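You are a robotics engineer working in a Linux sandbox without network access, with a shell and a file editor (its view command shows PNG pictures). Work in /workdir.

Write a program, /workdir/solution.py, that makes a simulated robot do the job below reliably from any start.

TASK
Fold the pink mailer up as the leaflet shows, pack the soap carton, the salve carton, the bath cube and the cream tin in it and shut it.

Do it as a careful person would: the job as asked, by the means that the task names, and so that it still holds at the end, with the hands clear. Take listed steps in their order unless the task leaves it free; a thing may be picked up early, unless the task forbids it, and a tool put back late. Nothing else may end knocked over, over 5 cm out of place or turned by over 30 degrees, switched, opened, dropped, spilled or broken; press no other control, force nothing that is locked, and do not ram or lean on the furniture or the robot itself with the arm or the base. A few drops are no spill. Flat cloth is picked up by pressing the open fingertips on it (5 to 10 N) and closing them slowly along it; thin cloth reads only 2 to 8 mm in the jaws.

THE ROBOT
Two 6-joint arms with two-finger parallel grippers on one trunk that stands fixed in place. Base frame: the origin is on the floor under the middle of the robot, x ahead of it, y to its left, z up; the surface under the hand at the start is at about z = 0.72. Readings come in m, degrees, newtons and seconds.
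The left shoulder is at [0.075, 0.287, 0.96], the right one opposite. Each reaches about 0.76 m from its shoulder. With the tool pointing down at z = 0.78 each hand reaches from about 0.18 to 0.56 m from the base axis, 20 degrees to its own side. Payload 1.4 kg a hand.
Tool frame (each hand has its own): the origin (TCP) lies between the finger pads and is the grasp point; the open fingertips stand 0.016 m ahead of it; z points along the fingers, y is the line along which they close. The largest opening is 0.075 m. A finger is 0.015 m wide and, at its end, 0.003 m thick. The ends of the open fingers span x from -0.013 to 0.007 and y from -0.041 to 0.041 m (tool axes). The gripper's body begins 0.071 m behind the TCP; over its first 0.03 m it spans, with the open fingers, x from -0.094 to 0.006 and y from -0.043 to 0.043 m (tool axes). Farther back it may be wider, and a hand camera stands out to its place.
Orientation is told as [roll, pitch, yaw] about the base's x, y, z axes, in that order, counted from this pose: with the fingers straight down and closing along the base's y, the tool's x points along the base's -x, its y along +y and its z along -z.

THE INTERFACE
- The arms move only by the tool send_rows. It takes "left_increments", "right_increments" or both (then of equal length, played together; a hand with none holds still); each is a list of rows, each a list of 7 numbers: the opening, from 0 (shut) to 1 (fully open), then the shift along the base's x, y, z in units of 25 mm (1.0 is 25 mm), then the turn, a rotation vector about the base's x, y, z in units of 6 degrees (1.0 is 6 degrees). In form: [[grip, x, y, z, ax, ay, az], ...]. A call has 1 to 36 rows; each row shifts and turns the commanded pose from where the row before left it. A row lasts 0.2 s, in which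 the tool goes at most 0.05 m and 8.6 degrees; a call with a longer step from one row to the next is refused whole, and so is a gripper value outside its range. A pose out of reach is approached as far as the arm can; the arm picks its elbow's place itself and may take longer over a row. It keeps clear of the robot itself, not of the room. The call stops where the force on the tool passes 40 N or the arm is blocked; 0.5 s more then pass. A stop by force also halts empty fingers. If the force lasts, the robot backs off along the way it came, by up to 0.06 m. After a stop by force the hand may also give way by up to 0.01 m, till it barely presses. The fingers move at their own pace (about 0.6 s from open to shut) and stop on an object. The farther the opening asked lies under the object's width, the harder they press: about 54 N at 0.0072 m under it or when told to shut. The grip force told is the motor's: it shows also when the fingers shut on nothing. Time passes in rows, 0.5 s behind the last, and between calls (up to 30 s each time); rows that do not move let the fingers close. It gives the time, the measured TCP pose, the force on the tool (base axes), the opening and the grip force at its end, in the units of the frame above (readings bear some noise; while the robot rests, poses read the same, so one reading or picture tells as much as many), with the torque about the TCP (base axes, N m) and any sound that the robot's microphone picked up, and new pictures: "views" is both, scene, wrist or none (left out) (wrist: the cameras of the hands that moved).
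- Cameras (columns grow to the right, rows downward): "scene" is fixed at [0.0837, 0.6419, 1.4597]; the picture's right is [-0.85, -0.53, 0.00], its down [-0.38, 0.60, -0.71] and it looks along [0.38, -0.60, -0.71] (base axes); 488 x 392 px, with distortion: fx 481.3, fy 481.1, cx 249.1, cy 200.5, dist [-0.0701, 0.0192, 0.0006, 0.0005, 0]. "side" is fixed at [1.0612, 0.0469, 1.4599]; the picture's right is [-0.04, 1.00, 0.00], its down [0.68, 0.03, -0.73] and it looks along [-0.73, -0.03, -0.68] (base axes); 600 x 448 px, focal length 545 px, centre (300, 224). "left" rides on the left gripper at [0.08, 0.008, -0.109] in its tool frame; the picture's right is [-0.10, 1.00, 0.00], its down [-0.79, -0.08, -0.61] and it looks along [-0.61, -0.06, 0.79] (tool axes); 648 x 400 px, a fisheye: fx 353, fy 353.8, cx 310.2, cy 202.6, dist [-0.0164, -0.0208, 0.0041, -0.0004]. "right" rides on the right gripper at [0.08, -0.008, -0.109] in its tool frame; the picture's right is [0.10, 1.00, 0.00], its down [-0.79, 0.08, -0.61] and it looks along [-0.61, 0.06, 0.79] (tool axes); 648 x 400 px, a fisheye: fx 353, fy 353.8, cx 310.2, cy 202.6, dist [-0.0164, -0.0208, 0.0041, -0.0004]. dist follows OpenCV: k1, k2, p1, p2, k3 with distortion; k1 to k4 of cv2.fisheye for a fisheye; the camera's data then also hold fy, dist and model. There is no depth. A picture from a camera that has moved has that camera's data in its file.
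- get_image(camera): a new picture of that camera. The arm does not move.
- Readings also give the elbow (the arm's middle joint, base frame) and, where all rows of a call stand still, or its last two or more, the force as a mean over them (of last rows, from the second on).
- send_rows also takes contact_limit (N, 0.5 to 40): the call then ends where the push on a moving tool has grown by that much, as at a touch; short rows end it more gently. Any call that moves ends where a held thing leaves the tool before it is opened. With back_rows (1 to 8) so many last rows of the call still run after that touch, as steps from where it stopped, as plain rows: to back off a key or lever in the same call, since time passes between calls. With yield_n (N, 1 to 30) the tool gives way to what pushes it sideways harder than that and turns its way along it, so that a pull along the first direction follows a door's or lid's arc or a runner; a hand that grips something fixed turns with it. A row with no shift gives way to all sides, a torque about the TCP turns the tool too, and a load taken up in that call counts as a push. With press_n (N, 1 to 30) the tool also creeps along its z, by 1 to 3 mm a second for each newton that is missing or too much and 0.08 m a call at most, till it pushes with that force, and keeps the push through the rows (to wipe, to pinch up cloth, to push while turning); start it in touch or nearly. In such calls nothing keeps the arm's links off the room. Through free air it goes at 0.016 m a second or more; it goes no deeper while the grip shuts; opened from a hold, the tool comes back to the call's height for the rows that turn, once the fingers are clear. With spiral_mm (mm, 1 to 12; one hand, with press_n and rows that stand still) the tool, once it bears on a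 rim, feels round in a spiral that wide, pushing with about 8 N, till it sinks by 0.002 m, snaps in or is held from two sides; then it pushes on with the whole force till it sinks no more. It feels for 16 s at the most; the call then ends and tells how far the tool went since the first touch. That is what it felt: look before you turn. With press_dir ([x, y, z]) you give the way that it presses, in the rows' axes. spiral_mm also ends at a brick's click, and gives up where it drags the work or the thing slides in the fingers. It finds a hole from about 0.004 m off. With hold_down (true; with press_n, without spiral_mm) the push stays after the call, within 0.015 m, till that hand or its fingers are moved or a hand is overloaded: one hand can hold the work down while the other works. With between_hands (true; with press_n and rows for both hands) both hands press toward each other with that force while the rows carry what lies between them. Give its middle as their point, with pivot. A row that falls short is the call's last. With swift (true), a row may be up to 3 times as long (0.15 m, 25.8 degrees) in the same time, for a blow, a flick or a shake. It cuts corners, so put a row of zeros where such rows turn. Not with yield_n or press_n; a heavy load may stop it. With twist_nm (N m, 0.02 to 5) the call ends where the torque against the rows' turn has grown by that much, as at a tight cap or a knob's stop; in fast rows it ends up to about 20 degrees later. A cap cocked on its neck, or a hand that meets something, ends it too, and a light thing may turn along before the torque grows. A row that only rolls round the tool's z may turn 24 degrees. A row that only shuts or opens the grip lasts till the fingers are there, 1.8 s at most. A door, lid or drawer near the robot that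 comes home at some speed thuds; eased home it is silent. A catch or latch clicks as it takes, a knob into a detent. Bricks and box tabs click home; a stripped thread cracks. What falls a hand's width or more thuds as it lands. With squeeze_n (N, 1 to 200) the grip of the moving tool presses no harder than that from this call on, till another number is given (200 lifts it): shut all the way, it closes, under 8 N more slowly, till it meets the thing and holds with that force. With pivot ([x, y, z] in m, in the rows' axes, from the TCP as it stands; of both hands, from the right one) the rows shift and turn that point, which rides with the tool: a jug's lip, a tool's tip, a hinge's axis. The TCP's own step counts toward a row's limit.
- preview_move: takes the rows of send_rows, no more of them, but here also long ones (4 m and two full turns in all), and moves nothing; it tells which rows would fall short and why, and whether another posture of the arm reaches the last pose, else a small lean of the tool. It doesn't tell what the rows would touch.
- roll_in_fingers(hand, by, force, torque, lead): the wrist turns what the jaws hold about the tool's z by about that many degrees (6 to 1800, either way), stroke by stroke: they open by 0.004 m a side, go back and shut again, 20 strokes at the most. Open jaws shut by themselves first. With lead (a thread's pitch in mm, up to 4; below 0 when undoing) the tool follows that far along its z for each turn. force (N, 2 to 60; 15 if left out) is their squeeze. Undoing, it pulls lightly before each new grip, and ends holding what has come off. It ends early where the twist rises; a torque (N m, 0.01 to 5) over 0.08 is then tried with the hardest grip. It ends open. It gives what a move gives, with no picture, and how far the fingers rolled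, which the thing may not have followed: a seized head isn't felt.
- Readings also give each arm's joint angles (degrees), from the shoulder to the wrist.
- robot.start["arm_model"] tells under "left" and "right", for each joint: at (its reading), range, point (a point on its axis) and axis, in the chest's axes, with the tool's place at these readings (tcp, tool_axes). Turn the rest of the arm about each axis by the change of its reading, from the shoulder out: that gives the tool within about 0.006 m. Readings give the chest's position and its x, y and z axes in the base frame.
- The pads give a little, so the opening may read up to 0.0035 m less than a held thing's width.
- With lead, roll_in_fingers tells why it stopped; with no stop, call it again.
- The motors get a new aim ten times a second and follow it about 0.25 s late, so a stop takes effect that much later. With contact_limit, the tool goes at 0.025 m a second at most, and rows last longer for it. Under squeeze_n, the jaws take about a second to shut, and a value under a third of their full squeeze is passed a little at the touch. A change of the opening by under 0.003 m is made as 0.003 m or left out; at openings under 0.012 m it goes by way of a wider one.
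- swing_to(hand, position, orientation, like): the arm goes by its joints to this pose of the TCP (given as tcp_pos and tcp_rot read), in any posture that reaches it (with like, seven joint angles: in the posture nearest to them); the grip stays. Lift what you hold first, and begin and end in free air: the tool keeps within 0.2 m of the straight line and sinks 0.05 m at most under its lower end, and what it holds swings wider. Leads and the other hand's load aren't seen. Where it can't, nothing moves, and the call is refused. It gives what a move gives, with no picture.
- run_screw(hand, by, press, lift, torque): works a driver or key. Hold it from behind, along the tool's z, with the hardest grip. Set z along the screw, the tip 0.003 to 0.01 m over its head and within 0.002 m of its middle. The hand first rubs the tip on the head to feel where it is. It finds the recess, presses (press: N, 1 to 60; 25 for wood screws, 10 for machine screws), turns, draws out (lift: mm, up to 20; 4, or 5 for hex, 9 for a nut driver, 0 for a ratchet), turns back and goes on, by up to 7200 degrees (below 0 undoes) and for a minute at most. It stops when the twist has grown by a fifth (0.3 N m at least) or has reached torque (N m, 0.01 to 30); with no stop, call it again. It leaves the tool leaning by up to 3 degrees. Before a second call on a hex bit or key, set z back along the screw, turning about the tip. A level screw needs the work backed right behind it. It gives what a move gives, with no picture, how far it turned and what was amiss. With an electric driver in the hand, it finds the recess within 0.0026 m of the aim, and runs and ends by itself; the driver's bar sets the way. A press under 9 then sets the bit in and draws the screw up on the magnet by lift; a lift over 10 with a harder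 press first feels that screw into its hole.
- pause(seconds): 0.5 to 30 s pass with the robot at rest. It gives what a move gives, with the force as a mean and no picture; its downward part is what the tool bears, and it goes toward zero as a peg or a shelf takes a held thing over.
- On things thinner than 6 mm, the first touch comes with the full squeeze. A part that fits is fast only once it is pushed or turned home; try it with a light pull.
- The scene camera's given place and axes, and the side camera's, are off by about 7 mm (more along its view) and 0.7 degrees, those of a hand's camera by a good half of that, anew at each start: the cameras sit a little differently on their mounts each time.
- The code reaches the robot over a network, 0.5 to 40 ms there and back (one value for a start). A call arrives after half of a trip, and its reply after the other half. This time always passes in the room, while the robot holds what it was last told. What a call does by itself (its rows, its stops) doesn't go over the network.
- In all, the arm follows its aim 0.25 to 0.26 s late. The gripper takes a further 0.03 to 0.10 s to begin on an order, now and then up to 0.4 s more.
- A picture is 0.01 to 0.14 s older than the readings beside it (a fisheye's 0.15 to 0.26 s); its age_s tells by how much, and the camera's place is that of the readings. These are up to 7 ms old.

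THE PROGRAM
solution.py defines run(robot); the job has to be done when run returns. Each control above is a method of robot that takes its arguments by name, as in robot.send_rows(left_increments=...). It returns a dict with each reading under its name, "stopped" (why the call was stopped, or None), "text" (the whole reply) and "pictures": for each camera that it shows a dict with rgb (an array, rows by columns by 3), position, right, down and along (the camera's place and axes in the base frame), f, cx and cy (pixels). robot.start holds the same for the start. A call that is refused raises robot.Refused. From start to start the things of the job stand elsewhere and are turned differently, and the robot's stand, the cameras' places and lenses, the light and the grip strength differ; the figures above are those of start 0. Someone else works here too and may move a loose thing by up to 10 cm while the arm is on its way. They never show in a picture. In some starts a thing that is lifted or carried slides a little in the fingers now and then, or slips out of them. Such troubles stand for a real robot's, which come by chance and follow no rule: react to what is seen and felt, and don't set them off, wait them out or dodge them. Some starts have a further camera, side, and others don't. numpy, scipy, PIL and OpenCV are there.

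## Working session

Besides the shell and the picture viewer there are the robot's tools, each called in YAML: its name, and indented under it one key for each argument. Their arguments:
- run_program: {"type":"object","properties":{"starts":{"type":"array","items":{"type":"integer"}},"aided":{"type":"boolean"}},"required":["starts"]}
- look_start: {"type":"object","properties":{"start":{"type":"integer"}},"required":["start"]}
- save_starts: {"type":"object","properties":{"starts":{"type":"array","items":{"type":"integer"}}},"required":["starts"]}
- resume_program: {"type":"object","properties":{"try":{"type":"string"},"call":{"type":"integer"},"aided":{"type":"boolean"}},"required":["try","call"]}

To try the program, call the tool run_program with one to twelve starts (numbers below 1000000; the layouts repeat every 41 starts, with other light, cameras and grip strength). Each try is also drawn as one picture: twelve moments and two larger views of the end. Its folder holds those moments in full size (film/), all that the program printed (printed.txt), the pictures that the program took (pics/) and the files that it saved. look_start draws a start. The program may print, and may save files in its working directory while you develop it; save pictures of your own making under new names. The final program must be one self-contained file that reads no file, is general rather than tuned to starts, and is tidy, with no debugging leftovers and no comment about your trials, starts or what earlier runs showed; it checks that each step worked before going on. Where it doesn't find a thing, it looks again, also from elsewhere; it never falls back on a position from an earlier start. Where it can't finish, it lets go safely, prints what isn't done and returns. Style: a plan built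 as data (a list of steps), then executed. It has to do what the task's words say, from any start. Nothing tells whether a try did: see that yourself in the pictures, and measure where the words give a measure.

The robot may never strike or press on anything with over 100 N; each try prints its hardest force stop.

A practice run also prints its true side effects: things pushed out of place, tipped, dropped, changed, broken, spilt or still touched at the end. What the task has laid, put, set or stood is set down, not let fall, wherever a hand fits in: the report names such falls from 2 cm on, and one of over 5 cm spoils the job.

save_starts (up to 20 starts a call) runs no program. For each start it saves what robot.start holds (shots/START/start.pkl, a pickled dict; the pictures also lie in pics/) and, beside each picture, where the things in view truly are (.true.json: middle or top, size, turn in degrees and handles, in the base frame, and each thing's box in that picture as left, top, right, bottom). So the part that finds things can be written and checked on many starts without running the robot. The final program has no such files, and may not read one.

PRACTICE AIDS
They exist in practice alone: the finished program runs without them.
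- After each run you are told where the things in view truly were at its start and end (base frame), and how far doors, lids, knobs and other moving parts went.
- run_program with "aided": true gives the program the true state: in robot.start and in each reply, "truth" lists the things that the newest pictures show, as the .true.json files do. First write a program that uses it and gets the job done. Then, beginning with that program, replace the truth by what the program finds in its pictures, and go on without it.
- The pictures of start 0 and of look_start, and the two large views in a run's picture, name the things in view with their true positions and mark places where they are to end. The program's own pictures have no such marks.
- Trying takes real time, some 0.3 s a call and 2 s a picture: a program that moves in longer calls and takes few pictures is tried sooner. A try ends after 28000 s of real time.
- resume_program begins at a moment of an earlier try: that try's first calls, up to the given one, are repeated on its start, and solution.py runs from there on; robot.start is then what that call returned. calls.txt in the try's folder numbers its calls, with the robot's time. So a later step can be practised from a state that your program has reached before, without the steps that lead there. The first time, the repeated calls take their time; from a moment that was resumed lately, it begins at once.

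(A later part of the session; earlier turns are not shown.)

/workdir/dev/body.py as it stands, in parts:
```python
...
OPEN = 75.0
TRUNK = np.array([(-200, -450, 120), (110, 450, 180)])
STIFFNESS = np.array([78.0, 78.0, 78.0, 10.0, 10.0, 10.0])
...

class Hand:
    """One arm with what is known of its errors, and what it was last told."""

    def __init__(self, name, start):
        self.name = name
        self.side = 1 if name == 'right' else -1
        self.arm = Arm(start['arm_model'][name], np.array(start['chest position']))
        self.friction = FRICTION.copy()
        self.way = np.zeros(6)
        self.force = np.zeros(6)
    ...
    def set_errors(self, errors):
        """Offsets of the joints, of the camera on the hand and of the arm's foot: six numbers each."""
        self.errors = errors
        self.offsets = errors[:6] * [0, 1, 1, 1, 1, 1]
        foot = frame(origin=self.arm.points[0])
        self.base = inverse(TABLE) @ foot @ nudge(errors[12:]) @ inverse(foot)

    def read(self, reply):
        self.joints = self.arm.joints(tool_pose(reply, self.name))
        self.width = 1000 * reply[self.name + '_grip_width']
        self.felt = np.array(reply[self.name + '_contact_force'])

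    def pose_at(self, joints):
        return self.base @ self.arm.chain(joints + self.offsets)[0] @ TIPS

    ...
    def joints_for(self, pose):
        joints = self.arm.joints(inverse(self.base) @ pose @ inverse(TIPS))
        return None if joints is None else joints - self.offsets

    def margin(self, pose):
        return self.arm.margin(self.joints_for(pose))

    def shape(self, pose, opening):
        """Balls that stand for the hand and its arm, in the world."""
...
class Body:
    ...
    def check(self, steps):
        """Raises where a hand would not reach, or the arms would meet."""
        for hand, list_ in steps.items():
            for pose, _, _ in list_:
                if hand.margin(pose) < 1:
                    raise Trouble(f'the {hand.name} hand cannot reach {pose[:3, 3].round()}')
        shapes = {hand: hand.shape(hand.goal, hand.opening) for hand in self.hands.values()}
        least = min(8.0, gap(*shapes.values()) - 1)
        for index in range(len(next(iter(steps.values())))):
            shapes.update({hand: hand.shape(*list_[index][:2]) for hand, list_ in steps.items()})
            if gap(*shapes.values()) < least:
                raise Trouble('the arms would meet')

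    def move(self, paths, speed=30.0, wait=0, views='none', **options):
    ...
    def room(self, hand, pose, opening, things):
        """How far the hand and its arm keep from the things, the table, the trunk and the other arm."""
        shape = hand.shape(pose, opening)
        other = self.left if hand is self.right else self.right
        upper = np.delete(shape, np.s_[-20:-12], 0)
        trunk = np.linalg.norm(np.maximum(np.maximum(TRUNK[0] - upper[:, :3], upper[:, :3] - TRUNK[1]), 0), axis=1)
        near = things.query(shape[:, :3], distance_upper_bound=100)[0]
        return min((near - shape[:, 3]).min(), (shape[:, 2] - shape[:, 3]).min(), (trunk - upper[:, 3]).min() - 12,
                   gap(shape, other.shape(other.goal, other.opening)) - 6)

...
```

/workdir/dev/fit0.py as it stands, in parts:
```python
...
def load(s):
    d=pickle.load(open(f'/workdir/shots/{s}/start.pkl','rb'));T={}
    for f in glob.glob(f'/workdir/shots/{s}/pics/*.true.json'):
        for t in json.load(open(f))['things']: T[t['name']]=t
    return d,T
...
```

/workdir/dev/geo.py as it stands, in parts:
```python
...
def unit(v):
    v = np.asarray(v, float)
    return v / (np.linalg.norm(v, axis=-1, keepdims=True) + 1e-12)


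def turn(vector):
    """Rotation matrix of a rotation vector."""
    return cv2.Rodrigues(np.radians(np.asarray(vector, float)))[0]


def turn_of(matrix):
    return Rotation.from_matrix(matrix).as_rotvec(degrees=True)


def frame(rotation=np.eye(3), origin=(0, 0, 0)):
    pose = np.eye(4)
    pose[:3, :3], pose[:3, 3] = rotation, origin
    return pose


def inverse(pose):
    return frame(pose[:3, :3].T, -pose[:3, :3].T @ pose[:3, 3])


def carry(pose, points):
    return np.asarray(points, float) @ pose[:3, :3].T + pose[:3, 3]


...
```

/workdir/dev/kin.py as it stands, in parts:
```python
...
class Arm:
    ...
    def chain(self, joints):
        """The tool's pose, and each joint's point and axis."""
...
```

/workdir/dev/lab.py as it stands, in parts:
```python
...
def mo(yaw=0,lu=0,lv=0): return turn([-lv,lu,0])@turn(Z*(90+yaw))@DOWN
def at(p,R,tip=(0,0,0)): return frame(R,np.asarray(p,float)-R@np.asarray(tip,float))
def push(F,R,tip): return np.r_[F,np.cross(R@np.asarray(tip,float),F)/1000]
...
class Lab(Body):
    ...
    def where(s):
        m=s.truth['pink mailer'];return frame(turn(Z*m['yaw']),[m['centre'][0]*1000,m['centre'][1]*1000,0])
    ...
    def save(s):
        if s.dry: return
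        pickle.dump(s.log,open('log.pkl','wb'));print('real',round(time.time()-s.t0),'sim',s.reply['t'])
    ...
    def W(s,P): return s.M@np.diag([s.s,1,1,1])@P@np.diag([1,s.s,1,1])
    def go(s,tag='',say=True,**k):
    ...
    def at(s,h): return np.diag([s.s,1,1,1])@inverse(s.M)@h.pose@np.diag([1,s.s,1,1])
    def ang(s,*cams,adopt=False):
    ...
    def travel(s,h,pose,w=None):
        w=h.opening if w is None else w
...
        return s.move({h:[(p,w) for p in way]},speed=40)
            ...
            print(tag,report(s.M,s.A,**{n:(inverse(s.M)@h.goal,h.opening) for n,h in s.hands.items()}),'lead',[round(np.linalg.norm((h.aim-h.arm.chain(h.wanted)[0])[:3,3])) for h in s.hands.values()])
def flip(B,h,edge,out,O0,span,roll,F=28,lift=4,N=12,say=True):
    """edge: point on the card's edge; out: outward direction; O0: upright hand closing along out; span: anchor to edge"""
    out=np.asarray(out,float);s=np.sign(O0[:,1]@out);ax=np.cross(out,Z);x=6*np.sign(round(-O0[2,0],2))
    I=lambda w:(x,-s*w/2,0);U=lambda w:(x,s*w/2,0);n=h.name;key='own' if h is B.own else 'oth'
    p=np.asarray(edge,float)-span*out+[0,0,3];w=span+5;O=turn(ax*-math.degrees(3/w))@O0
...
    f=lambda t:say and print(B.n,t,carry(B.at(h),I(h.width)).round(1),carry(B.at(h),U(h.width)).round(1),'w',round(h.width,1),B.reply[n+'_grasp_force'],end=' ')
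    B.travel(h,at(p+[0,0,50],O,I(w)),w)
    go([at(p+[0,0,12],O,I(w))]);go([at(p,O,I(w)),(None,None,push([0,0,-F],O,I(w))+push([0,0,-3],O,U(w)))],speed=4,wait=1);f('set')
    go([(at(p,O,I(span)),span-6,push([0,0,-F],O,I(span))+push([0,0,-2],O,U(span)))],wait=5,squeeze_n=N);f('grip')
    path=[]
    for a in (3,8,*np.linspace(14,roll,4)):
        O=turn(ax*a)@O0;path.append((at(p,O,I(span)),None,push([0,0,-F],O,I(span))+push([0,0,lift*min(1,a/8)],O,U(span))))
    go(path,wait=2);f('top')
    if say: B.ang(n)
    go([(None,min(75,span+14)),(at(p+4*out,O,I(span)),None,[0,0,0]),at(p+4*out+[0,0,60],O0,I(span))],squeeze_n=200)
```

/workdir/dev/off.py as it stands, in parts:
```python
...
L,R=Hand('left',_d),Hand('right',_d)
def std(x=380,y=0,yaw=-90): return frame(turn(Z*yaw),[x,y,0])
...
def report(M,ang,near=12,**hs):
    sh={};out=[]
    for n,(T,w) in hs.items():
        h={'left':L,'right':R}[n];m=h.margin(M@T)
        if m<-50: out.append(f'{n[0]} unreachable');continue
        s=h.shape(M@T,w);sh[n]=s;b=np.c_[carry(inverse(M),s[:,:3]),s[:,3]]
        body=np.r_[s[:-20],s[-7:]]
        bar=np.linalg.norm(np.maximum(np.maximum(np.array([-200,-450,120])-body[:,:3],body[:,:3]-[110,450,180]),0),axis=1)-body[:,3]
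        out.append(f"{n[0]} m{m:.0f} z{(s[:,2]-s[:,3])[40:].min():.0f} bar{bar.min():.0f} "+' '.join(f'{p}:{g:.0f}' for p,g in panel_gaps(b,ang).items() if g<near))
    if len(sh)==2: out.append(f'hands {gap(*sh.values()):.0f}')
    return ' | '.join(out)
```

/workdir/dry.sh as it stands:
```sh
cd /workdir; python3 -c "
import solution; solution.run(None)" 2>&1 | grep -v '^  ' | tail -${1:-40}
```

run_program:
  starts: [37]
  aided: true

```text
start 37: the program crashed; ended at 25 s after 20 calls; force stops 0; side effects: parcel is still touched; picture: runs/040_start37/film.png
truly, at the start (base frame, m): pink mailer middle [0.366, -0.018, 0.721], turned -85.0 degrees; soap carton middle [0.311, 0.261, 0.73], turned -88.0 degrees; pink mailer inside top [0.37, -0.017, 0.723], turned -85.0 degrees; salve carton middle [0.319, -0.34, 0.73], turned -75.0 degrees; bath cube middle [0.396, 0.298, 0.731], turned -88.0 degrees; cream tin middle [0.391, -0.326, 0.729], turned -92.0 degrees; pink mailer left outer wall middle [0.354, 0.109, 0.721], turned to -0.0 degrees (shut 90.0, open 0.0); pink mailer left wall top middle [0.351, 0.141, 0.721], turned to 0.0 degrees (shut 90.0, open 0.0); pink mailer left front ear middle [0.274, 0.092, 0.721], turned to -0.0 degrees (shut 90.0, open 0.0); pink mailer right inner wall middle [0.384, -0.209, 0.721], turned to 0.0 degrees (shut 90.0, open 0.0); pink mailer right wall top middle [0.381, -0.177, 0.721], turned to 0.0 degrees (shut 90.0, open 0.0); pink mailer left inner wall middle [0.348, 0.173, 0.721], turned to 0.0 degrees (shut 90.0, open 0.0); pink mailer right front ear middle [0.296, -0.144, 0.721], turned to -0.0 degrees (shut 90.0, open 0.0); pink mailer right outer wall middle [0.378, -0.145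, 0.721], turned to -0.0 degrees (shut 90.0, open 0.0); pink mailer left back ear middle [0.436, 0.108, 0.721], turned to 0.0 degrees (shut 90.0, open 0.0); pink mailer front wall middle [0.284, -0.026, 0.721], turned to 0.0 degrees (shut 90.0, open 0.0)
truly, at the end (base frame, m): pink mailer middle [0.3, -0.022, 0.721], turned -85.0 degrees; soap carton middle [0.311, 0.261, 0.73], turned -88.0 degrees; pink mailer inside top [0.304, -0.022, 0.723], turned -85.0 degrees; salve carton middle [0.319, -0.34, 0.73], turned -75.0 degrees; bath cube middle [0.396, 0.298, 0.731], turned -88.0 degrees; cream tin middle [0.391, -0.326, 0.729], turned -92.0 degrees; pink mailer back wall middle [0.382, -0.015, 0.722], turned to 0.0 degrees (shut 90.0, open 0.0); pink mailer front wall middle [0.217, -0.029, 0.722], turned to 0.0 degrees (shut 90.0, open 0.0); pink mailer left back ear middle [0.371, 0.103, 0.722], turned to 0.1 degrees (shut 90.0, open 0.0); pink mailer lid middle [0.463, -0.008, 0.722], turned to -0.0 degrees (shut 90.0, open 0.0); pink mailer right back ear middle [0.391, -0.133, 0.722], turned to 0.1 degrees (shut 90.0, open 0.0); pink mailer left outer wall middle [0.289, 0.105, 0.722], turned to 0.0 degrees (shut 90.0, open 0.0); pink mailer right outer wall middle [0.311, -0.149, 0.722], turned to 0.0 degrees (shut 90.0, open 0.0); pink mailer left wall top middle [0.286, 0.137, 0.722], turned to 0.0 degrees (shut 90.0, open 0.0); pink mailer right wall top middle [0.313, -0.181, 0.722], turned to -0.0 degrees (shut 90.0, open 0.0); pink mailer left lid wing middle [0.455, 0.1, 0.722], turned to 0.0 degrees (shut 90.0, open 0.0)
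truly, parts that move: pink mailer left outer wall turns from 90 (shut) to 0 (open) degrees: -0 at the start, -0 to -0 on the way, 0 at the end; pink mailer left wall top turns from 90 (shut) to 0 (open) degrees: 0 at the start, 0 to 0 on the way, 0 at the end; pink mailer left front ear turns from 90 (shut) to 0 (open) degrees: -0 at the start, -0 to -0 on the way, -0 at the end; pink mailer right inner wall turns from 90 (shut) to 0 (open) degrees: 0 at the start, 0 to 0 on the way, 0 at the end; pink mailer right wall top turns from 90 (shut) to 0 (open) degrees: 0 at the start, 0 to 0 on the way, -0 at the end; pink mailer left inner wall turns from 90 (shut) to 0 (open) degrees: 0 at the start, 0 to 0 on the way, 0 at the end; pink mailer right front ear turns from 90 (shut) to 0 (open) degrees: -0 at the start, -0 to -0 on the way, -0 at the end; pink mailer right outer wall turns from 90 (shut) to 0 (open) degrees: -0 at the start, -0 to -0 on the way, 0 at the end
4 drag l [ 1.5 37.8  0.8] off [ 1.5  1.8 -2.2] w 0.0
    5 at [-0.2 -2. ] 0 z0.721 t0 {}
6 drag l [ 3.8 10.4  0.7] off [  3.8 -16.6  -2.3] w 0.0
    7 at [ -1.1 -24. ] 1 z0.721 t0 {}
    9 at [ -1.1 -24. ] 1 z0.721 t0 {}
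12 drag l [ 2.7 36.2 -1.6] off [ 2.7  0.2 -4.6] w 59.5
    13 at [-0.1 -1. ] 0 z0.721 t0 {}
14 drag l [ 6.1 -8.9 -0.7] off [  6.1 -35.9  -3.7] w 59.7
    15 at [ -2.6 -44. ] -1 z0.721 t0 {}
    17 at [ -1.4 -42.1] -1 z0.722 t0 {}
TROUBLE a move was stopped: None
real 44 sim 24.7
Traceback (most recent call last):
  File "solution.py", line 10, in run
    B.go('drag',own=[(at([0,45-30*f,3],O),None,[0,-F*f,-F])],speed=4,wait=1);B.ang('left')
    ~~~~^^^^^^^^^^^^^^^^^^^^^^^^^^^^^^^^^^^^^^^^^^^^^^^^^^^^^^^^^^^^^^^^^^^^
  File "/workdir/dev/lab.py", line 60, in go
    try: r=s.move(paths,**k)
           ~~~~~~^^^^^^^^^^^
  File "/workdir/dev/body.py", line 189, in move
    raise Trouble(f'a move was stopped: {reply["stopped"]}')
body.Trouble: a move was stopped: None
```

```bash
cd /workdir/dev; cat > /tmp/t.py <<'E'
from lab import *
for run in ('040','039'):
    L=pickle.load(open(f'/workdir/runs/{run}_start37/log.pkl','rb'));r=L[-1]
    print([ (k,r[k]) for k in r if 'reach' in k],r['left_joint angles'],r['left_tcp_pos'],r['left_tcp_rot']);h=r['hands']['left'];print(h.arm.limits.T,h.wanted,h.aim[:3,3])
E
python3 - < /tmp/t.py
```

```text
[('left hand out of reach, approached as far as the arm can', "row 2 (row 2: the arm would meet the robot's body; short by 0.008 m and 1.0 degrees)")] [54.2, 42.5, 0.0, 106.1, 15.9, 114.0, 56.2] [0.3325, -0.0185, 0.7378] [-0.2, -28.3, 5.4]
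[[-148.  -88.    2.  -88.    2. -118.]
 [ 173.  118.  175.   88.  178.  118.]] [ 54.9  42.2 107.   15.2 113.9  56.7] [283.8   6.2 709.4]
[('left hand out of reach, approached as far as the arm can', "row 12 (row 12: the arm would meet the robot's body; short by 0.003 m and 4.0 degrees)")] [61.8, 35.3, 0.0, 143.3, -36.8, 119.3, -48.1] [0.318, 0.0514, 0.7543] [46.3, -7.3, -102.7]
[[-148.  -88.    2.  -88.    2. -118.]
 [ 173.  118.  175.   88.  178.  118.]] [ 67.2  48.9 145.5 -61.8 131.1 -52.7] [309.9  54.5 738.8]
```

```bash
cd /workdir; cat > solution.py <<'E'
import sys; sys.path.insert(0,'/workdir/dev')
from lab import *
import re
def run(robot):
    B=Lab(robot);h=B.right;rng=np.random.default_rng(0);out=[]
    B.go(oth=[at([-300,0,250],mo(0))],say=False)
    t0=time.time()
    while len(out)<420:
        P=frame(turn([rng.uniform(-10,50),rng.uniform(-55,20),0])@turn(Z*rng.uniform(-70,150))@DOWN,[rng.uniform(130,380),rng.uniform(-330,120),rng.uniform(-60,130)])
        if h.margin(P)<5: continue
        s=h.shape(P,40);u=np.delete(s,np.s_[-20:-12],0);d=(np.linalg.norm(np.maximum(np.maximum(TRUNK[0]-u[:,:3],u[:,:3]-TRUNK[1]),0),axis=1)-u[:,3]).min()
        if d>45 and rng.random()>.04 or d<-30: continue
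        aim=h.arm.chain(h.joints_for(P))[0]
        row=[.5,*((aim-h.aim)[:3,3]/25),*(turn_of(aim[:3,:3]@h.aim[:3,:3].T)/6)]
        r=robot.preview_move(right_increments=[[float(x) for x in row]]);out.append((P,d,r['text']))
    print(time.time()-t0);pickle.dump(out,open('prev.pkl','wb'))
    for o in out[:6]: print(round(o[1]),o[2][:300])
E
echo
```

```text
(no output)
```

run_program:
  starts: [37]
  aided: true

```text
start 37: the program ran to its end; ended at 15 s after 421 calls; force stops 0; side effects: none; picture: runs/041_start37/film.png
truly, at the start (base frame, m): pink mailer middle [0.366, -0.018, 0.721], turned -85.0 degrees; soap carton middle [0.311, 0.261, 0.73], turned -88.0 degrees; pink mailer inside top [0.37, -0.017, 0.723], turned -85.0 degrees; salve carton middle [0.319, -0.34, 0.73], turned -75.0 degrees; bath cube middle [0.396, 0.298, 0.731], turned -88.0 degrees; cream tin middle [0.391, -0.326, 0.729], turned -92.0 degrees; pink mailer left outer wall middle [0.354, 0.109, 0.721], turned to -0.0 degrees (shut 90.0, open 0.0); pink mailer left wall top middle [0.351, 0.141, 0.721], turned to 0.0 degrees (shut 90.0, open 0.0); pink mailer left front ear middle [0.274, 0.092, 0.721], turned to -0.0 degrees (shut 90.0, open 0.0); pink mailer right inner wall middle [0.384, -0.209, 0.721], turned to 0.0 degrees (shut 90.0, open 0.0); pink mailer right wall top middle [0.381, -0.177, 0.721], turned to 0.0 degrees (shut 90.0, open 0.0); pink mailer left inner wall middle [0.348, 0.173, 0.721], turned to 0.0 degrees (shut 90.0, open 0.0); pink mailer right front ear middle [0.296, -0.144, 0.721], turned to -0.0 degrees (shut 90.0, open 0.0); pink mailer right outer wall middle [0.378, -0.145, 0.721], turned to -0.0 degrees (shut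 90.0, open 0.0); pink mailer left back ear middle [0.436, 0.108, 0.721], turned to 0.0 degrees (shut 90.0, open 0.0); pink mailer front wall middle [0.284, -0.026, 0.721], turned to 0.0 degrees (shut 90.0, open 0.0)
truly, at the end (base frame, m): pink mailer middle [0.366, -0.018, 0.721], turned -85.0 degrees; soap carton middle [0.311, 0.261, 0.73], turned -88.0 degrees; pink mailer inside top [0.37, -0.017, 0.723], turned -85.0 degrees; salve carton middle [0.319, -0.34, 0.73], turned -75.0 degrees; bath cube middle [0.396, 0.298, 0.731], turned -88.0 degrees; cream tin middle [0.391, -0.326, 0.729], turned -92.0 degrees; pink mailer right inner wall middle [0.384, -0.209, 0.721], turned to 0.0 degrees (shut 90.0, open 0.0); pink mailer right wall top middle [0.381, -0.177, 0.721], turned to 0.0 degrees (shut 90.0, open 0.0); pink mailer right front ear middle [0.296, -0.144, 0.721], turned to -0.0 degrees (shut 90.0, open 0.0); pink mailer right outer wall middle [0.378, -0.145, 0.721], turned to -0.0 degrees (shut 90.0, open 0.0); pink mailer right back ear middle [0.459, -0.128, 0.721], turned to 0.0 degrees (shut 90.0, open 0.0); pink mailer left inner wall middle [0.348, 0.173, 0.721], turned to 0.0 degrees (shut 90.0, open 0.0); pink mailer front wall middle [0.284, -0.026, 0.721], turned to 0.0 degrees (shut 90.0, open 0.0); pink mailer left wall top middle [0.351, 0.141, 0.721], turned to 0.0 degrees (shut 90.0, open 0.0); pink mailer back wall middle [0.449, -0.01, 0.721], turned to -0.0 degrees (shut 90.0, open 0.0); pink mailer left outer wall middle [0.354, 0.109, 0.721], turned to -0.0 degrees (shut 90.0, open 0.0)
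truly, parts that move: pink mailer left outer wall turns from 90 (shut) to 0 (open) degrees: -0 at the start, -0 to -0 on the way, -0 at the end; pink mailer left wall top turns from 90 (shut) to 0 (open) degrees: 0 at the start, 0 to 0 on the way, 0 at the end; pink mailer left front ear turns from 90 (shut) to 0 (open) degrees: -0 at the start, -0 to -0 on the way, -0 at the end; pink mailer right inner wall turns from 90 (shut) to 0 (open) degrees: 0 at the start, 0 to 0 on the way, 0 at the end; pink mailer right wall top turns from 90 (shut) to 0 (open) degrees: 0 at the start, 0 to 0 on the way, 0 at the end; pink mailer left inner wall turns from 90 (shut) to 0 (open) degrees: 0 at the start, 0 to 0 on the way, 0 at the end; pink mailer right front ear turns from 90 (shut) to 0 (open) degrees: -0 at the start, -0 to -0 on the way, -0 at the end; pink mailer right outer wall turns from 90 (shut) to 0 (open) degrees: -0 at the start, -0 to -0 on the way, -0 at the end
52.37171936035156
19 right hand would fall short: row 1 (row 1: the arm would meet the robot's body; short by 0.012 m and 4.0 degrees; no clear posture reaches the last pose from here; it does with the tool turned by [-10.0, 2.0, -11.0] degrees about the base axes)
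14 every row is in reach
37 right hand would fall short: row 1 (row 1: the arm would meet the robot's body; short by 0.013 m and 1.0 degrees; no clear posture reaches the last pose from here; it does with the tool turned by [-11.0, 10.0, 0.0] degrees about the base axes)
-22 right hand would fall short: row 1 (row 1: the arm would meet the robot's body; short by 0.105 m and 28.0 degrees; no clear posture reaches the last pose from here)
36 right hand would fall short: row 1 (row 1: the arm would meet the robot's body; short by 0.089 m and 30.0 degrees; no clear posture reaches the last pose from here; it does with the tool turned by [-9.0, 12.0, 2.0] degrees about the base axes)
-15 right hand would fall short: row 1 (row 1: the arm would meet the robot's body; short by 0.202 m and 36.0 degrees; no clear posture reaches the last pose from here; it does with the tool turned by [-23.0, 19.0, 1.0] degrees about the base axes)
```

```bash
cd /workdir/dev; cat > /tmp/t.py <<'E'
from off import *
import re
O=pickle.load(open('/workdir/runs/041_start37/prev.pkl','rb'))
h=R;h.set_errors(pickle.load(open('cal.pkl','rb'))['37','right'])
rows=[]
for P,d,t in O:
    ok='every row' in t;body="robot's body" in t
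    s=h.shape(P,40);j=h.joints_for(P)
    tool,pts,ax=h.arm.chain(j+h.offsets);pts=carry(h.base,pts)
    rows.append((d,ok,body,*pts[2],*pts[3],*j))
A=np.array(rows,float);print(A[:,1].sum(),A[:,2].sum(),len(A))
for lo in range(-30,70,10):
    k=(A[:,0]>=lo)&(A[:,0]<lo+10+(lo>=60)*999);print(lo,k.sum(),A[k,1].sum(),A[k,2].sum())
import matplotlib
E
python3 - < /tmp/t.py 2>&1 | grep -v -i 'matplotlib\|Traceback\|File'; cat >> /tmp/t.py <<'E'
E
sed -i '/import matplotlib/d' /tmp/t.py; cat >> /tmp/t.py <<'E'
k=(A[:,2]>0)&(A[:,0]>25);print(A[k][:,[0,3,4,5,6,7,8,9,10,11,12,13,14]].round(0)[:25])
im=np.full((500,1000,3),255,np.uint8)
for a in A:
    c=(0,160,0) if a[1] else (0,0,255) if a[2] else (255,0,0)
    cv2.circle(im,(int(a[6]*1.2+80),int(480-a[8]*1.2)),3,c,-1);cv2.circle(im,(int(a[10]*2.2+700),int(480-a[11]*2.5)),3,c,-1)
cv2.rectangle(im,(0,480-216),(80+132,480-144),(0,0,0),1)
cv2.imwrite('/tmp/a.png',im)
E
python3 - < /tmp/t.py | tail -25
```

```text
100.0 320.0 420
-30 17 0.0 17.0
-20 83 3.0 80.0
-10 39 1.0 38.0
0 74 7.0 67.0
10 52 12.0 40.0
20 56 18.0 38.0
30 60 29.0 31.0
40 20 12.0 8.0
50 2 1.0 1.0
60 17 17.0 0.0
[[  37.  154. -260.  492.  265. -221.  269.   20.   21.  144.    3.   83.   19.]
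 [  36.  178.  -56.  308.  186.  -42.   56.   62.   76.  113.  -77.  108.  -73.]
 [  43.  224. -208.  440.  241. -200.  188.   27.   43.  146.  -27.   74.   57.]
 [  30.   83. -274.  509.  176. -213.  282.   34.    5.  161.  -38.   87.   43.]
 [  42.  130. -111.  433.  186.   16.  222.   66.   45.  115.    4.  110.   23.]
 [  38.  103. -168.  480.  162.  -34.  275.   67.   27.  130.  -20.   91.  -47.]
 [  35.  151.  -99.  412.  233.   59.  233.   63.   51.   97.   29.  111.   67.]
 [  38.  170. -249.  485.  193. -241.  234.   22.   25.  162.  -17.   56.  -26.]
 [  31.  232. -299.  452.  200. -299.  202.    0.   38.  161.  -12.   66.  -29.]
 [  40.  115. -169.  477.  214.   19.  341.   62.   29.  107.   32.   76.   76.]
 [  38.  151. -109.  422.  223.   22.  219.   61.   48.  108.   23.  115.   34.]
 [  28.  115. -187.  485.  183.  -75.  270.   59.   25.  137.  -33.  102.   38.]
 [  27.  -86. -293.  461.  153. -303.  381.   -2.  -35.  157.   43.   82.  -21.]
 [  42.  145. -250.  494.  270. -189.  283.   26.   20.  140.   13.  103.   40.]
 [  25.  273. -445.  332.  179. -384.  106.  -33.   71.  148.  -77.   40.   26.]
 [  36.  128. -104.  428.  190.   45.  234.   68.   46.  107.   15.  114.   78.]
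 [  49.  119. -315.  504.  178. -329.  260.  -13.   12.  167.   -5.   68.  -93.]
 [  34.  192. -129.  414.  189. -132.  162.   50.   50.  143.  -73.  106.   13.]
 [  41.  182. -132.  424.  250.  -50.  195.   51.   47.  120.   -8.   82.   60.]
 [  33.  103. -266.  506.  187. -217.  273.   30.   10.  160.  -26.  104.   33.]
 [  38.  189. -156.  437.  229. -115.  192.   45.   43.  136.  -21.   82.   93.]
 [  30.  231. -121.  364.  185. -165.  120.   44.   63.  144.  -57.  124. -110.]
 [  31.   70. -286.  510.  186. -225.  294.   28.    1.  160.   11.   86.  -97.]
 [  28.   81. -297.  509.  200. -294.  287.    2.    3.  162.   16.   46. -109.]
 [  29.  129. -126.  447.  225.   76.  331.   65.   40.   90.   57.   80.   51.]]
```

View /tmp/a.png

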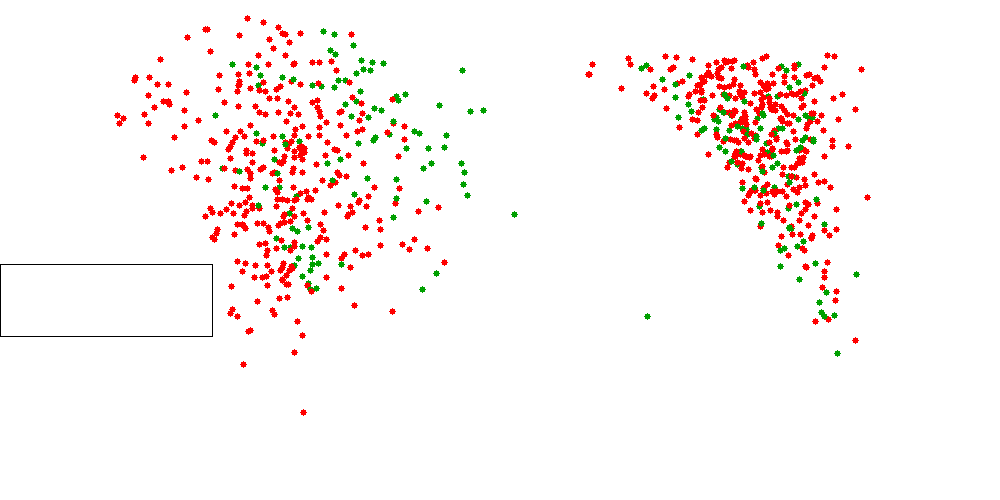

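```bash
cd /workdir/dev; cat > /tmp/t.py <<'E'
from off import *
from scipy.optimize import minimize
O=pickle.load(open('/workdir/runs/041_start37/prev.pkl','rb'))
h=R;c=pickle.load(open('cal.pkl','rb'))['37','right'];h.set_errors(c);J=[h.joints_for(P) for P,_,_ in O];h.set_errors(c*0)
S=np.array([h.shape(h.pose_at(j),40) for j in J]);ok=np.array(['every row' in t for _,_,t in O])
print(sum(('no clear' not in t) and not k for (_,_,t),k in zip(O,ok)))
use=ok|np.array(['no clear' in t for _,_,t in O])
n=S.shape[1];G={'fingers':np.arange(0,n-20-14),'motor':np.arange(n-34,n-29),'cam':np.arange(n-29,n-20),'fore':np.arange(n-12,n-3),'wrist':[n-3],'yoke':[n-2],'link':[n-1]}
def dist(p):
    lo=np.array([-200,-450,p[1]]);hi=np.array([p[0],450,p[2]]);q=np.maximum(lo-S[...,:3],S[...,:3]-hi)
    d=np.linalg.norm(np.maximum(q,0),axis=-1)+np.minimum(q.max(-1),0)-S[...,3]
    return np.array([d[:,g].min(1)-m for g,m in zip(G.values(),p[3:])])
def loss(p,T):
    d=dist(p).min(0)[use];return np.log1p(np.exp(np.clip(-np.where(ok[use],1,-1)*d/T,-30,2.5))).sum()+((p[3:]-10)**2).sum()/400
best=None
for x0 in ([130,110,190],[160,100,200],[150,60,180],[170,130,240]):
    p=np.r_[x0,[10]*7].astype(float)
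    for T in (10,4): p=minimize(loss,p,args=(T,),method='Powell',options=dict(maxfev=900)).x
    D=dist(p);d=D.min(0);print(p.round(0),((d>0)!=ok)[use].sum(),round(loss(p,4)))
    if best is None or loss(p,4)<best[0]: best=(loss(p,4),p)
D=dist(best[1]);d=D.min(0)
for i in np.where(((d>0)!=ok)&use&(abs(d)>6))[0][:25]: print(ok[i],round(d[i]),list(G)[D[:,i].argmin()],J[i].round(0),O[i][0][:3,3].round(0))
E
time python3 - < /tmp/t.py
```

```text
1
[ 155. -250.  131.   15.    6.    6.   10.    8.   10.   13.] 17 46
[ 155. -120.  131.   15.    6.    6.   10.    8.   10.   13.] 17 46
[ 155. -641.  132.   15.    6.    6.   10.    8.   10.   13.] 17 46
[ 155. -222.  132.   15.    6.    6.   10.    8.   10.   13.] 17 46
False 6 fingers [ -2. -35. 157.  43.  82. -21.] [ 196. -297.  125.]
False 6 fingers [ 62.   4. 130.  45.  95. -46.] [ 203. -111.  124.]
True -7 fingers [ 47.  35. 153. -30.  80. -52.] [ 236. -100.  -37.]
False 32 fingers [ -4.   6. 146.  36.  57.  -9.] [ 205. -217.   91.]
False 23 fingers [-23. -25. 154.  36.  74.  -5.] [ 220. -323.  120.]
real	2m39.711s
user	2m6.112s
sys	0m33.317s
```

```bash
cd /workdir/dev; python3 - <<'E'
s=open('body.py').read()
s=s.replace("TRUNK = np.array([(-200, -450, 120), (110, 450, 180)])","TRUNK = np.array([155.0, 131.0])")
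s=s.replace("""        upper = np.delete(shape, np.s_[-20:-12], 0)
        trunk = np.linalg.norm(np.maximum(np.maximum(TRUNK[0] - upper[:, :3], upper[:, :3] - TRUNK[1]), 0), axis=1)
""","")
s=s.replace("(trunk - upper[:, 3]).min() - 12,","trunk_gap(shape),")
s=s.replace('''class Hand:
    """One arm''','''def trunk_gap(shape):
    """What is left of the room that the robot keeps between an arm and its own trunk."""
    beyond = shape[:, [0, 2]] - TRUNK
    return (np.linalg.norm(np.maximum(beyond, 0), axis=1) + np.minimum(beyond.max(1), 0) - shape[:, 3]).min() - 12


class Hand:
    """One arm''')
s=s.replace("""            for pose, _, _ in list_:
                if hand.margin(pose) < 1:
""","""            for pose, opening, _ in list_:
                if hand.margin(pose) < 1 or trunk_gap(hand.shape(pose, opening)) < 0:
""")
open('body.py','w').write(s)
s=open('off.py').read()
a=s.index("        body=np.r_");b=s.index("        out.append(f\"{n[0]} m")
s=s[:a]+s[b:];s=s.replace("bar{bar.min():.0f}","bar{trunk_gap(s):.0f}")
open('off.py','w').write(s)
E
cd /workdir; cat > solution.py <<'E'
import sys; sys.path.insert(0,'/workdir/dev')
from lab import *
def run(robot):
    B=Lab(robot);B.s=-1
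    B.travel(B.oth,at([-150,-40,170],mo(0,0,0)),75)
    out=turn(Z*45)@X
    flip(B,B.own,[135,191,0],out,turn(out*9)@mo(45),68,20,F=24,lift=2.5,N=9);B.ang('left')
    B.save()
E
./dry.sh
```

```text
0 set [ 86.9 142.9   3. ] [138.5 194.5  -0. ] w 73.0 0 0 grip [ 89.  145.    2.9] [132.8 188.8   0.3] w 62.0 0 0 top [ 88.9 144.9   4. ] [130.1 186.1  25.2] w 62.0 0 
```

run_program:
  starts: [37]
  aided: true

```text
start 37: the program ran to its end; ended at 14 s after 9 calls; force stops 0; side effects: none; picture: runs/042_start37/film.png
truly, at the start (base frame, m): pink mailer middle [0.366, -0.018, 0.721], turned -85.0 degrees; soap carton middle [0.311, 0.261, 0.73], turned -88.0 degrees; pink mailer inside top [0.37, -0.017, 0.723], turned -85.0 degrees; salve carton middle [0.319, -0.34, 0.73], turned -75.0 degrees; bath cube middle [0.396, 0.298, 0.731], turned -88.0 degrees; cream tin middle [0.391, -0.326, 0.729], turned -92.0 degrees; pink mailer left outer wall middle [0.354, 0.109, 0.721], turned to -0.0 degrees (shut 90.0, open 0.0); pink mailer left wall top middle [0.351, 0.141, 0.721], turned to 0.0 degrees (shut 90.0, open 0.0); pink mailer left front ear middle [0.274, 0.092, 0.721], turned to -0.0 degrees (shut 90.0, open 0.0); pink mailer right inner wall middle [0.384, -0.209, 0.721], turned to 0.0 degrees (shut 90.0, open 0.0); pink mailer right wall top middle [0.381, -0.177, 0.721], turned to 0.0 degrees (shut 90.0, open 0.0); pink mailer left inner wall middle [0.348, 0.173, 0.721], turned to 0.0 degrees (shut 90.0, open 0.0); pink mailer right front ear middle [0.296, -0.144, 0.721], turned to -0.0 degrees (shut 90.0, open 0.0); pink mailer right outer wall middle [0.378, -0.145, 0.721], turned to -0.0 degrees (shut 90.0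, open 0.0); pink mailer left back ear middle [0.436, 0.108, 0.721], turned to 0.0 degrees (shut 90.0, open 0.0); pink mailer front wall middle [0.284, -0.026, 0.721], turned to 0.0 degrees (shut 90.0, open 0.0)
truly, at the end (base frame, m): pink mailer middle [0.367, -0.017, 0.722], turned -85.0 degrees; soap carton middle [0.311, 0.261, 0.73], turned -88.0 degrees; pink mailer inside top [0.371, -0.017, 0.723], turned -85.0 degrees; salve carton middle [0.319, -0.34, 0.73], turned -75.0 degrees; bath cube middle [0.396, 0.298, 0.731], turned -88.0 degrees; cream tin middle [0.391, -0.326, 0.729], turned -92.0 degrees; pink mailer left lid wing middle [0.521, 0.106, 0.722], turned to 2.4 degrees (shut 90.0, open 0.0); pink mailer left back ear middle [0.437, 0.109, 0.722], turned to 0.1 degrees (shut 90.0, open 0.0); pink mailer lid middle [0.53, -0.002, 0.721], turned to 0.0 degrees (shut 90.0, open 0.0); pink mailer tuck flap middle [0.608, 0.006, 0.722], turned to 0.0 degrees (shut 90.0, open 0.0); pink mailer back wall middle [0.449, -0.009, 0.722], turned to -0.0 degrees (shut 90.0, open 0.0); pink mailer right wall top middle [0.382, -0.176, 0.722], turned to -0.0 degrees (shut 90.0, open 0.0); pink mailer right outer wall middle [0.379, -0.144, 0.722], turned to -0.0 degrees (shut 90.0, open 0.0); pink mailer right front ear middle [0.297, -0.143, 0.722], turned to -0.0 degrees (shut 90.0, open 0.0); pink mailer left outer wall middle [0.355, 0.11, 0.722], turned to 0.0 degrees (shut 90.0, open 0.0); pink mailer right inner wall middle [0.385, -0.208, 0.722], turned to -0.0 degrees (shut 90.0, open 0.0)
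truly, parts that move: pink mailer left outer wall turns from 90 (shut) to 0 (open) degrees: -0 at the start, -0 to -0 on the way, 0 at the end; pink mailer left wall top turns from 90 (shut) to 0 (open) degrees: 0 at the start, 0 to 0 on the way, -0 at the end; pink mailer left front ear turns from 90 (shut) to 0 (open) degrees: -0 at the start, -0 to -0 on the way, -0 at the end; pink mailer right inner wall turns from 90 (shut) to 0 (open) degrees: 0 at the start, 0 to 0 on the way, -0 at the end; pink mailer right wall top turns from 90 (shut) to 0 (open) degrees: 0 at the start, 0 to 0 on the way, -0 at the end; pink mailer left inner wall turns from 90 (shut) to 0 (open) degrees: 0 at the start, 0 to 0 on the way, -0 at the end; pink mailer right front ear turns from 90 (shut) to 0 (open) degrees: -0 at the start, -0 to -0 on the way, -0 at the end; pink mailer right outer wall turns from 90 (shut) to 0 (open) degrees: -0 at the start, -0 to -0 on the way, -0 at the end
4 set [ 90.  138.4  -5.1] [142.7 191.6  -7.6] w 74.9 0.1 5 grip [ 87.8 139.7  -3.5] [137.8 190.6  -5.8] w 71.4 12.7 6 top [ 87.2 139.4  -1.8] [128.8 181.5  19.1] w 62.7 0.0     7 at [-0.9  1.1] 0 z0.722 t0 {'wingL': 2.4}
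    9 at [-0.9  1.1] 0 z0.722 t0 {}
real 28 sim 14.3
```

```bash
cd /workdir/dev; cat >> lab.py <<'E'
def drag(B,h,x,y,yaw,O=None,p=(0,25,3),F=10,w=70):
    goal=frame(turn(Z*yaw),[x,y,0]);O=mo(0) if O is None else O;P=at(p,O)
    B.travel(h,at(np.add(p,[0,0,30]),O),w);a=B.W(P);b=goal@inverse(B.M)@a
    f=np.r_[0,0,-F,0,0,0];d=(b-a)[:3,3];t=turn_of(b[:3,:3]@a[:3,:3].T)[2]
    v=unit(np.r_[d[:2],np.radians(t)*60]);g=f+0.29*(F+1.8)*np.r_[v[0],v[1],0,0,0,v[2]*.06]
    B.move({h:[a,(None,None,f)]},speed=8);B.move({h:[(None,None,g),b,(None,None,f),(None,None,f*0),frame(origin=Z*35)@b]},speed=10)
    B.M=goal;B.ang(h.name,adopt=True)
E
cat > /tmp/t.py <<'E'
from off import *
for y in (-120,-60,0,60,120):
  o=[]
  for yaw in (-90,-100,-110,-120,-130):
    for x in range(440,200,-5):
        M=std(x,y,yaw)
        if min(R.margin(M@at([78,174,3],O,(0,29*np.sign(-O[0,1]),0))) for O in (mo(0),turn(np.cross(X,Z)*24)@mo(0)))>12: break
    o.append(x)
  print(y,o)
E
python3 - < /tmp/t.py
cd /workdir; cat > solution.py <<'E'
import sys; sys.path.insert(0,'/workdir/dev')
from lab import *
def run(robot):
    B=Lab(robot);B.s=-1
    B.travel(B.oth,at([-200,-40,170],mo(0,0,0)),75)
    drag(B,B.own,325,0,-68)
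    flip(B,B.own,[136,176,0],X,mo(0),58,24,F=24,lift=2,N=9);B.ang('left')
    B.save()
E
./dry.sh
```

```text
-120 [335, 350, 365, 380, 400]
-60 [305, 325, 340, 365, 385]
0 [265, 285, 310, 335, 365]
60 [205, 235, 265, 300, 335]
120 [205, 205, 210, 255, 295]
0 set [ 78. 176.   3.] [140.9 176.    0. ] w 63.0 0 0 grip [ 81.  176.    2.9] [132.9 176.    0.4] w 52.0 0 0 top [ 80.7 176.    4.2] [128.2 176.   25.4] w 52.0 0 
```

```bash
cd /workdir/dev; python3 - <<'E'
s=open('lab.py').read()
a=s.index("def flip(");b=s.index("def drag(")
s=s[:a]+'''def flip(B,h,edge,out,O0,span,roll,F=22,lift=2,N=10,toe=5,say=True):
    """edge: point on the card's edge; out: outward direction; O0: upright hand closing along out; span: anchor to edge"""
    out=np.asarray(out,float);s=np.sign(O0[:,1]@out);ax=np.cross(out,Z)
    I=lambda w:(0,-s*w/2,0);U=lambda w:(0,s*w/2,0);n=h.name;key='own' if h is B.own else 'oth'
    p=np.asarray(edge,float)-span*out+[0,0,2.7];w=min(75,span+13);O=turn(ax*-math.degrees(2.7/span))@O0
    go=lambda path,**k:B.go(**{key:path},say=False,**k)
    f=lambda t:say and not B.dry and print(B.n,t,carry(B.at(h),I(h.width)).round(1),carry(B.at(h),U(h.width)).round(1),'w',round(h.width,1),B.reply[n+'_grasp_force'],end=' ')
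    P=at(p,O,I(span));load=lambda a,b,O=O:push([0,0,-a],O,I(span))+push([0,0,-b],O,U(span))
    B.travel(h,frame(origin=Z*30)@P,w)
    go([frame(origin=Z*8)@P,P,(None,None,load(4,4))],speed=6,wait=1);f('set')
    go([(None,span)],wait=3);f('shut')
    go([(None,None,load(F,toe))],wait=1);f('load')
    go([(None,span-8)],wait=4,squeeze_n=N);f('grip')
    path=[(None,None,load(F,toe/2)),(None,None,load(F,0))]
    for a in (0,2,5,*np.linspace(9,roll,4)):
        O=turn(ax*a)@O0;path.append((at(p,O,I(span)),None,load(F,-lift*min(1,a/5),O)))
    go(path,wait=2);f('top')
    if say: B.ang(n)
    go([(None,min(75,span+14)),(at(p+4*out,O,I(span)),None,[0,0,0]),at(p+4*out+[0,0,45],O0,I(span))],squeeze_n=200)
'''+s[b:]
open('lab.py','w').write(s)
E
cd /workdir; cat > solution.py <<'E'
import sys; sys.path.insert(0,'/workdir/dev')
from lab import *
def run(robot):
    B=Lab(robot);B.s=-1
    B.travel(B.oth,at([-200,-40,170],mo(0,0,0)),75)
    drag(B,B.own,360,0,-73)
    flip(B,B.own,[110,202,0],turn(Z*58)@X,mo(58),60,18);B.ang('left')
    B.save()
E
./dry.sh
```

```text
(no output)
```

run_program:
  starts: [37]
  aided: true

```text
start 37: the program crashed; ended at 9 s after 5 calls; force stops 0; side effects: none; picture: runs/043_start37/film.png
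truly, at the start (base frame, m): pink mailer middle [0.366, -0.018, 0.721], turned -85.0 degrees; soap carton middle [0.311, 0.261, 0.73], turned -88.0 degrees; pink mailer inside top [0.37, -0.017, 0.723], turned -85.0 degrees; salve carton middle [0.319, -0.34, 0.73], turned -75.0 degrees; bath cube middle [0.396, 0.298, 0.731], turned -88.0 degrees; cream tin middle [0.391, -0.326, 0.729], turned -92.0 degrees; pink mailer left outer wall middle [0.354, 0.109, 0.721], turned to -0.0 degrees (shut 90.0, open 0.0); pink mailer left wall top middle [0.351, 0.141, 0.721], turned to 0.0 degrees (shut 90.0, open 0.0); pink mailer left front ear middle [0.274, 0.092, 0.721], turned to -0.0 degrees (shut 90.0, open 0.0); pink mailer right inner wall middle [0.384, -0.209, 0.721], turned to 0.0 degrees (shut 90.0, open 0.0); pink mailer right wall top middle [0.381, -0.177, 0.721], turned to 0.0 degrees (shut 90.0, open 0.0); pink mailer left inner wall middle [0.348, 0.173, 0.721], turned to 0.0 degrees (shut 90.0, open 0.0); pink mailer right front ear middle [0.296, -0.144, 0.721], turned to -0.0 degrees (shut 90.0, open 0.0); pink mailer right outer wall middle [0.378, -0.145, 0.721], turned to -0.0 degrees (shut 90.0, open 0.0); pink mailer left back ear middle [0.436, 0.108, 0.721], turned to 0.0 degrees (shut 90.0, open 0.0); pink mailer front wall middle [0.284, -0.026, 0.721], turned to 0.0 degrees (shut 90.0, open 0.0)
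truly, at the end (base frame, m): pink mailer middle [0.361, -0.005, 0.722], turned -83.0 degrees; soap carton middle [0.311, 0.261, 0.73], turned -88.0 degrees; pink mailer inside top [0.365, -0.005, 0.723], turned -83.0 degrees; salve carton middle [0.319, -0.34, 0.73], turned -75.0 degrees; bath cube middle [0.396, 0.298, 0.731], turned -88.0 degrees; cream tin middle [0.391, -0.326, 0.729], turned -92.0 degrees; pink mailer back wall middle [0.444, 0.005, 0.722], turned to 0.0 degrees (shut 90.0, open 0.0); pink mailer front wall middle [0.279, -0.016, 0.722], turned to 0.0 degrees (shut 90.0, open 0.0); pink mailer left outer wall middle [0.345, 0.121, 0.722], turned to 0.0 degrees (shut 90.0, open 0.0); pink mailer left back ear middle [0.428, 0.122, 0.722], turned to 0.0 degrees (shut 90.0, open 0.0); pink mailer right outer wall middle [0.377, -0.132, 0.722], turned to 0.0 degrees (shut 90.0, open 0.0); pink mailer lid middle [0.525, 0.015, 0.722], turned to -0.0 degrees (shut 90.0, open 0.0); pink mailer right back ear middle [0.457, -0.113, 0.722], turned to 0.0 degrees (shut 90.0, open 0.0); pink mailer left front ear middle [0.266, 0.102, 0.722], turned to 0.0 degrees (shut 90.0, open 0.0); pink mailer left wall top middle [0.341, 0.153, 0.722], turned to 0.0 degrees (shut 90.0, open 0.0); pink mailer right front ear middle [0.295, -0.133, 0.722], turned to 0.0 degrees (shut 90.0, open 0.0)
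truly, parts that move: pink mailer left outer wall turns from 90 (shut) to 0 (open) degrees: -0 at the start, -0 to -0 on the way, 0 at the end; pink mailer left wall top turns from 90 (shut) to 0 (open) degrees: 0 at the start, 0 to 0 on the way, 0 at the end; pink mailer left front ear turns from 90 (shut) to 0 (open) degrees: -0 at the start, -0 to -0 on the way, 0 at the end; pink mailer right inner wall turns from 90 (shut) to 0 (open) degrees: 0 at the start, 0 to 0 on the way, 0 at the end; pink mailer right wall top turns from 90 (shut) to 0 (open) degrees: 0 at the start, 0 to 0 on the way, 0 at the end; pink mailer left inner wall turns from 90 (shut) to 0 (open) degrees: 0 at the start, 0 to 0 on the way, 0 at the end; pink mailer right front ear turns from 90 (shut) to 0 (open) degrees: -0 at the start, -0 to -0 on the way, 0 at the end; pink mailer right outer wall turns from 90 (shut) to 0 (open) degrees: -0 at the start, -0 to -0 on the way, 0 at the end
    5 at [ 5.1 -0.5] -10 z0.722 t0 {}
Traceback (most recent call last):
  File "solution.py", line 7, in run
    flip(B,B.own,[110,202,0],turn(Z*58)@X,mo(58),60,18);B.ang('left')
    ~~~~^^^^^^^^^^^^^^^^^^^^^^^^^^^^^^^^^^^^^^^^^^^^^^^
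  File "/workdir/dev/lab.py", line 93, in flip
    B.travel(h,frame(origin=Z*30)@P,w)
    ~~~~~~~~^^^^^^^^^^^^^^^^^^^^^^^^^^
  File "/workdir/dev/lab.py", line 78, in travel
    way=s.find_way(h,s.W(pose),w,Mailer(s.M,s.A).points())
  File "/workdir/dev/body.py", line 232, in find_way
    raise Trouble(f'the {hand.name} hand cannot reach {pose[:3, 3].round()}')
body.Trouble: the left hand cannot reach [525. 110.  31.]
```

```bash
cd /workdir; sed -i 's/p=(0,25,3),F=10,w=70/p=(0,25,3),F=22,w=73/' dev/lab.py; python3 - <<'E'
s=open('solution.py').read()
s=s.replace("    drag(B,B.own,360,0,-73)\n","    drag(B,B.own,350,0,-72)\n")
open('solution.py','w').write(s)
E
./dry.sh
```

```text
(no output)
```

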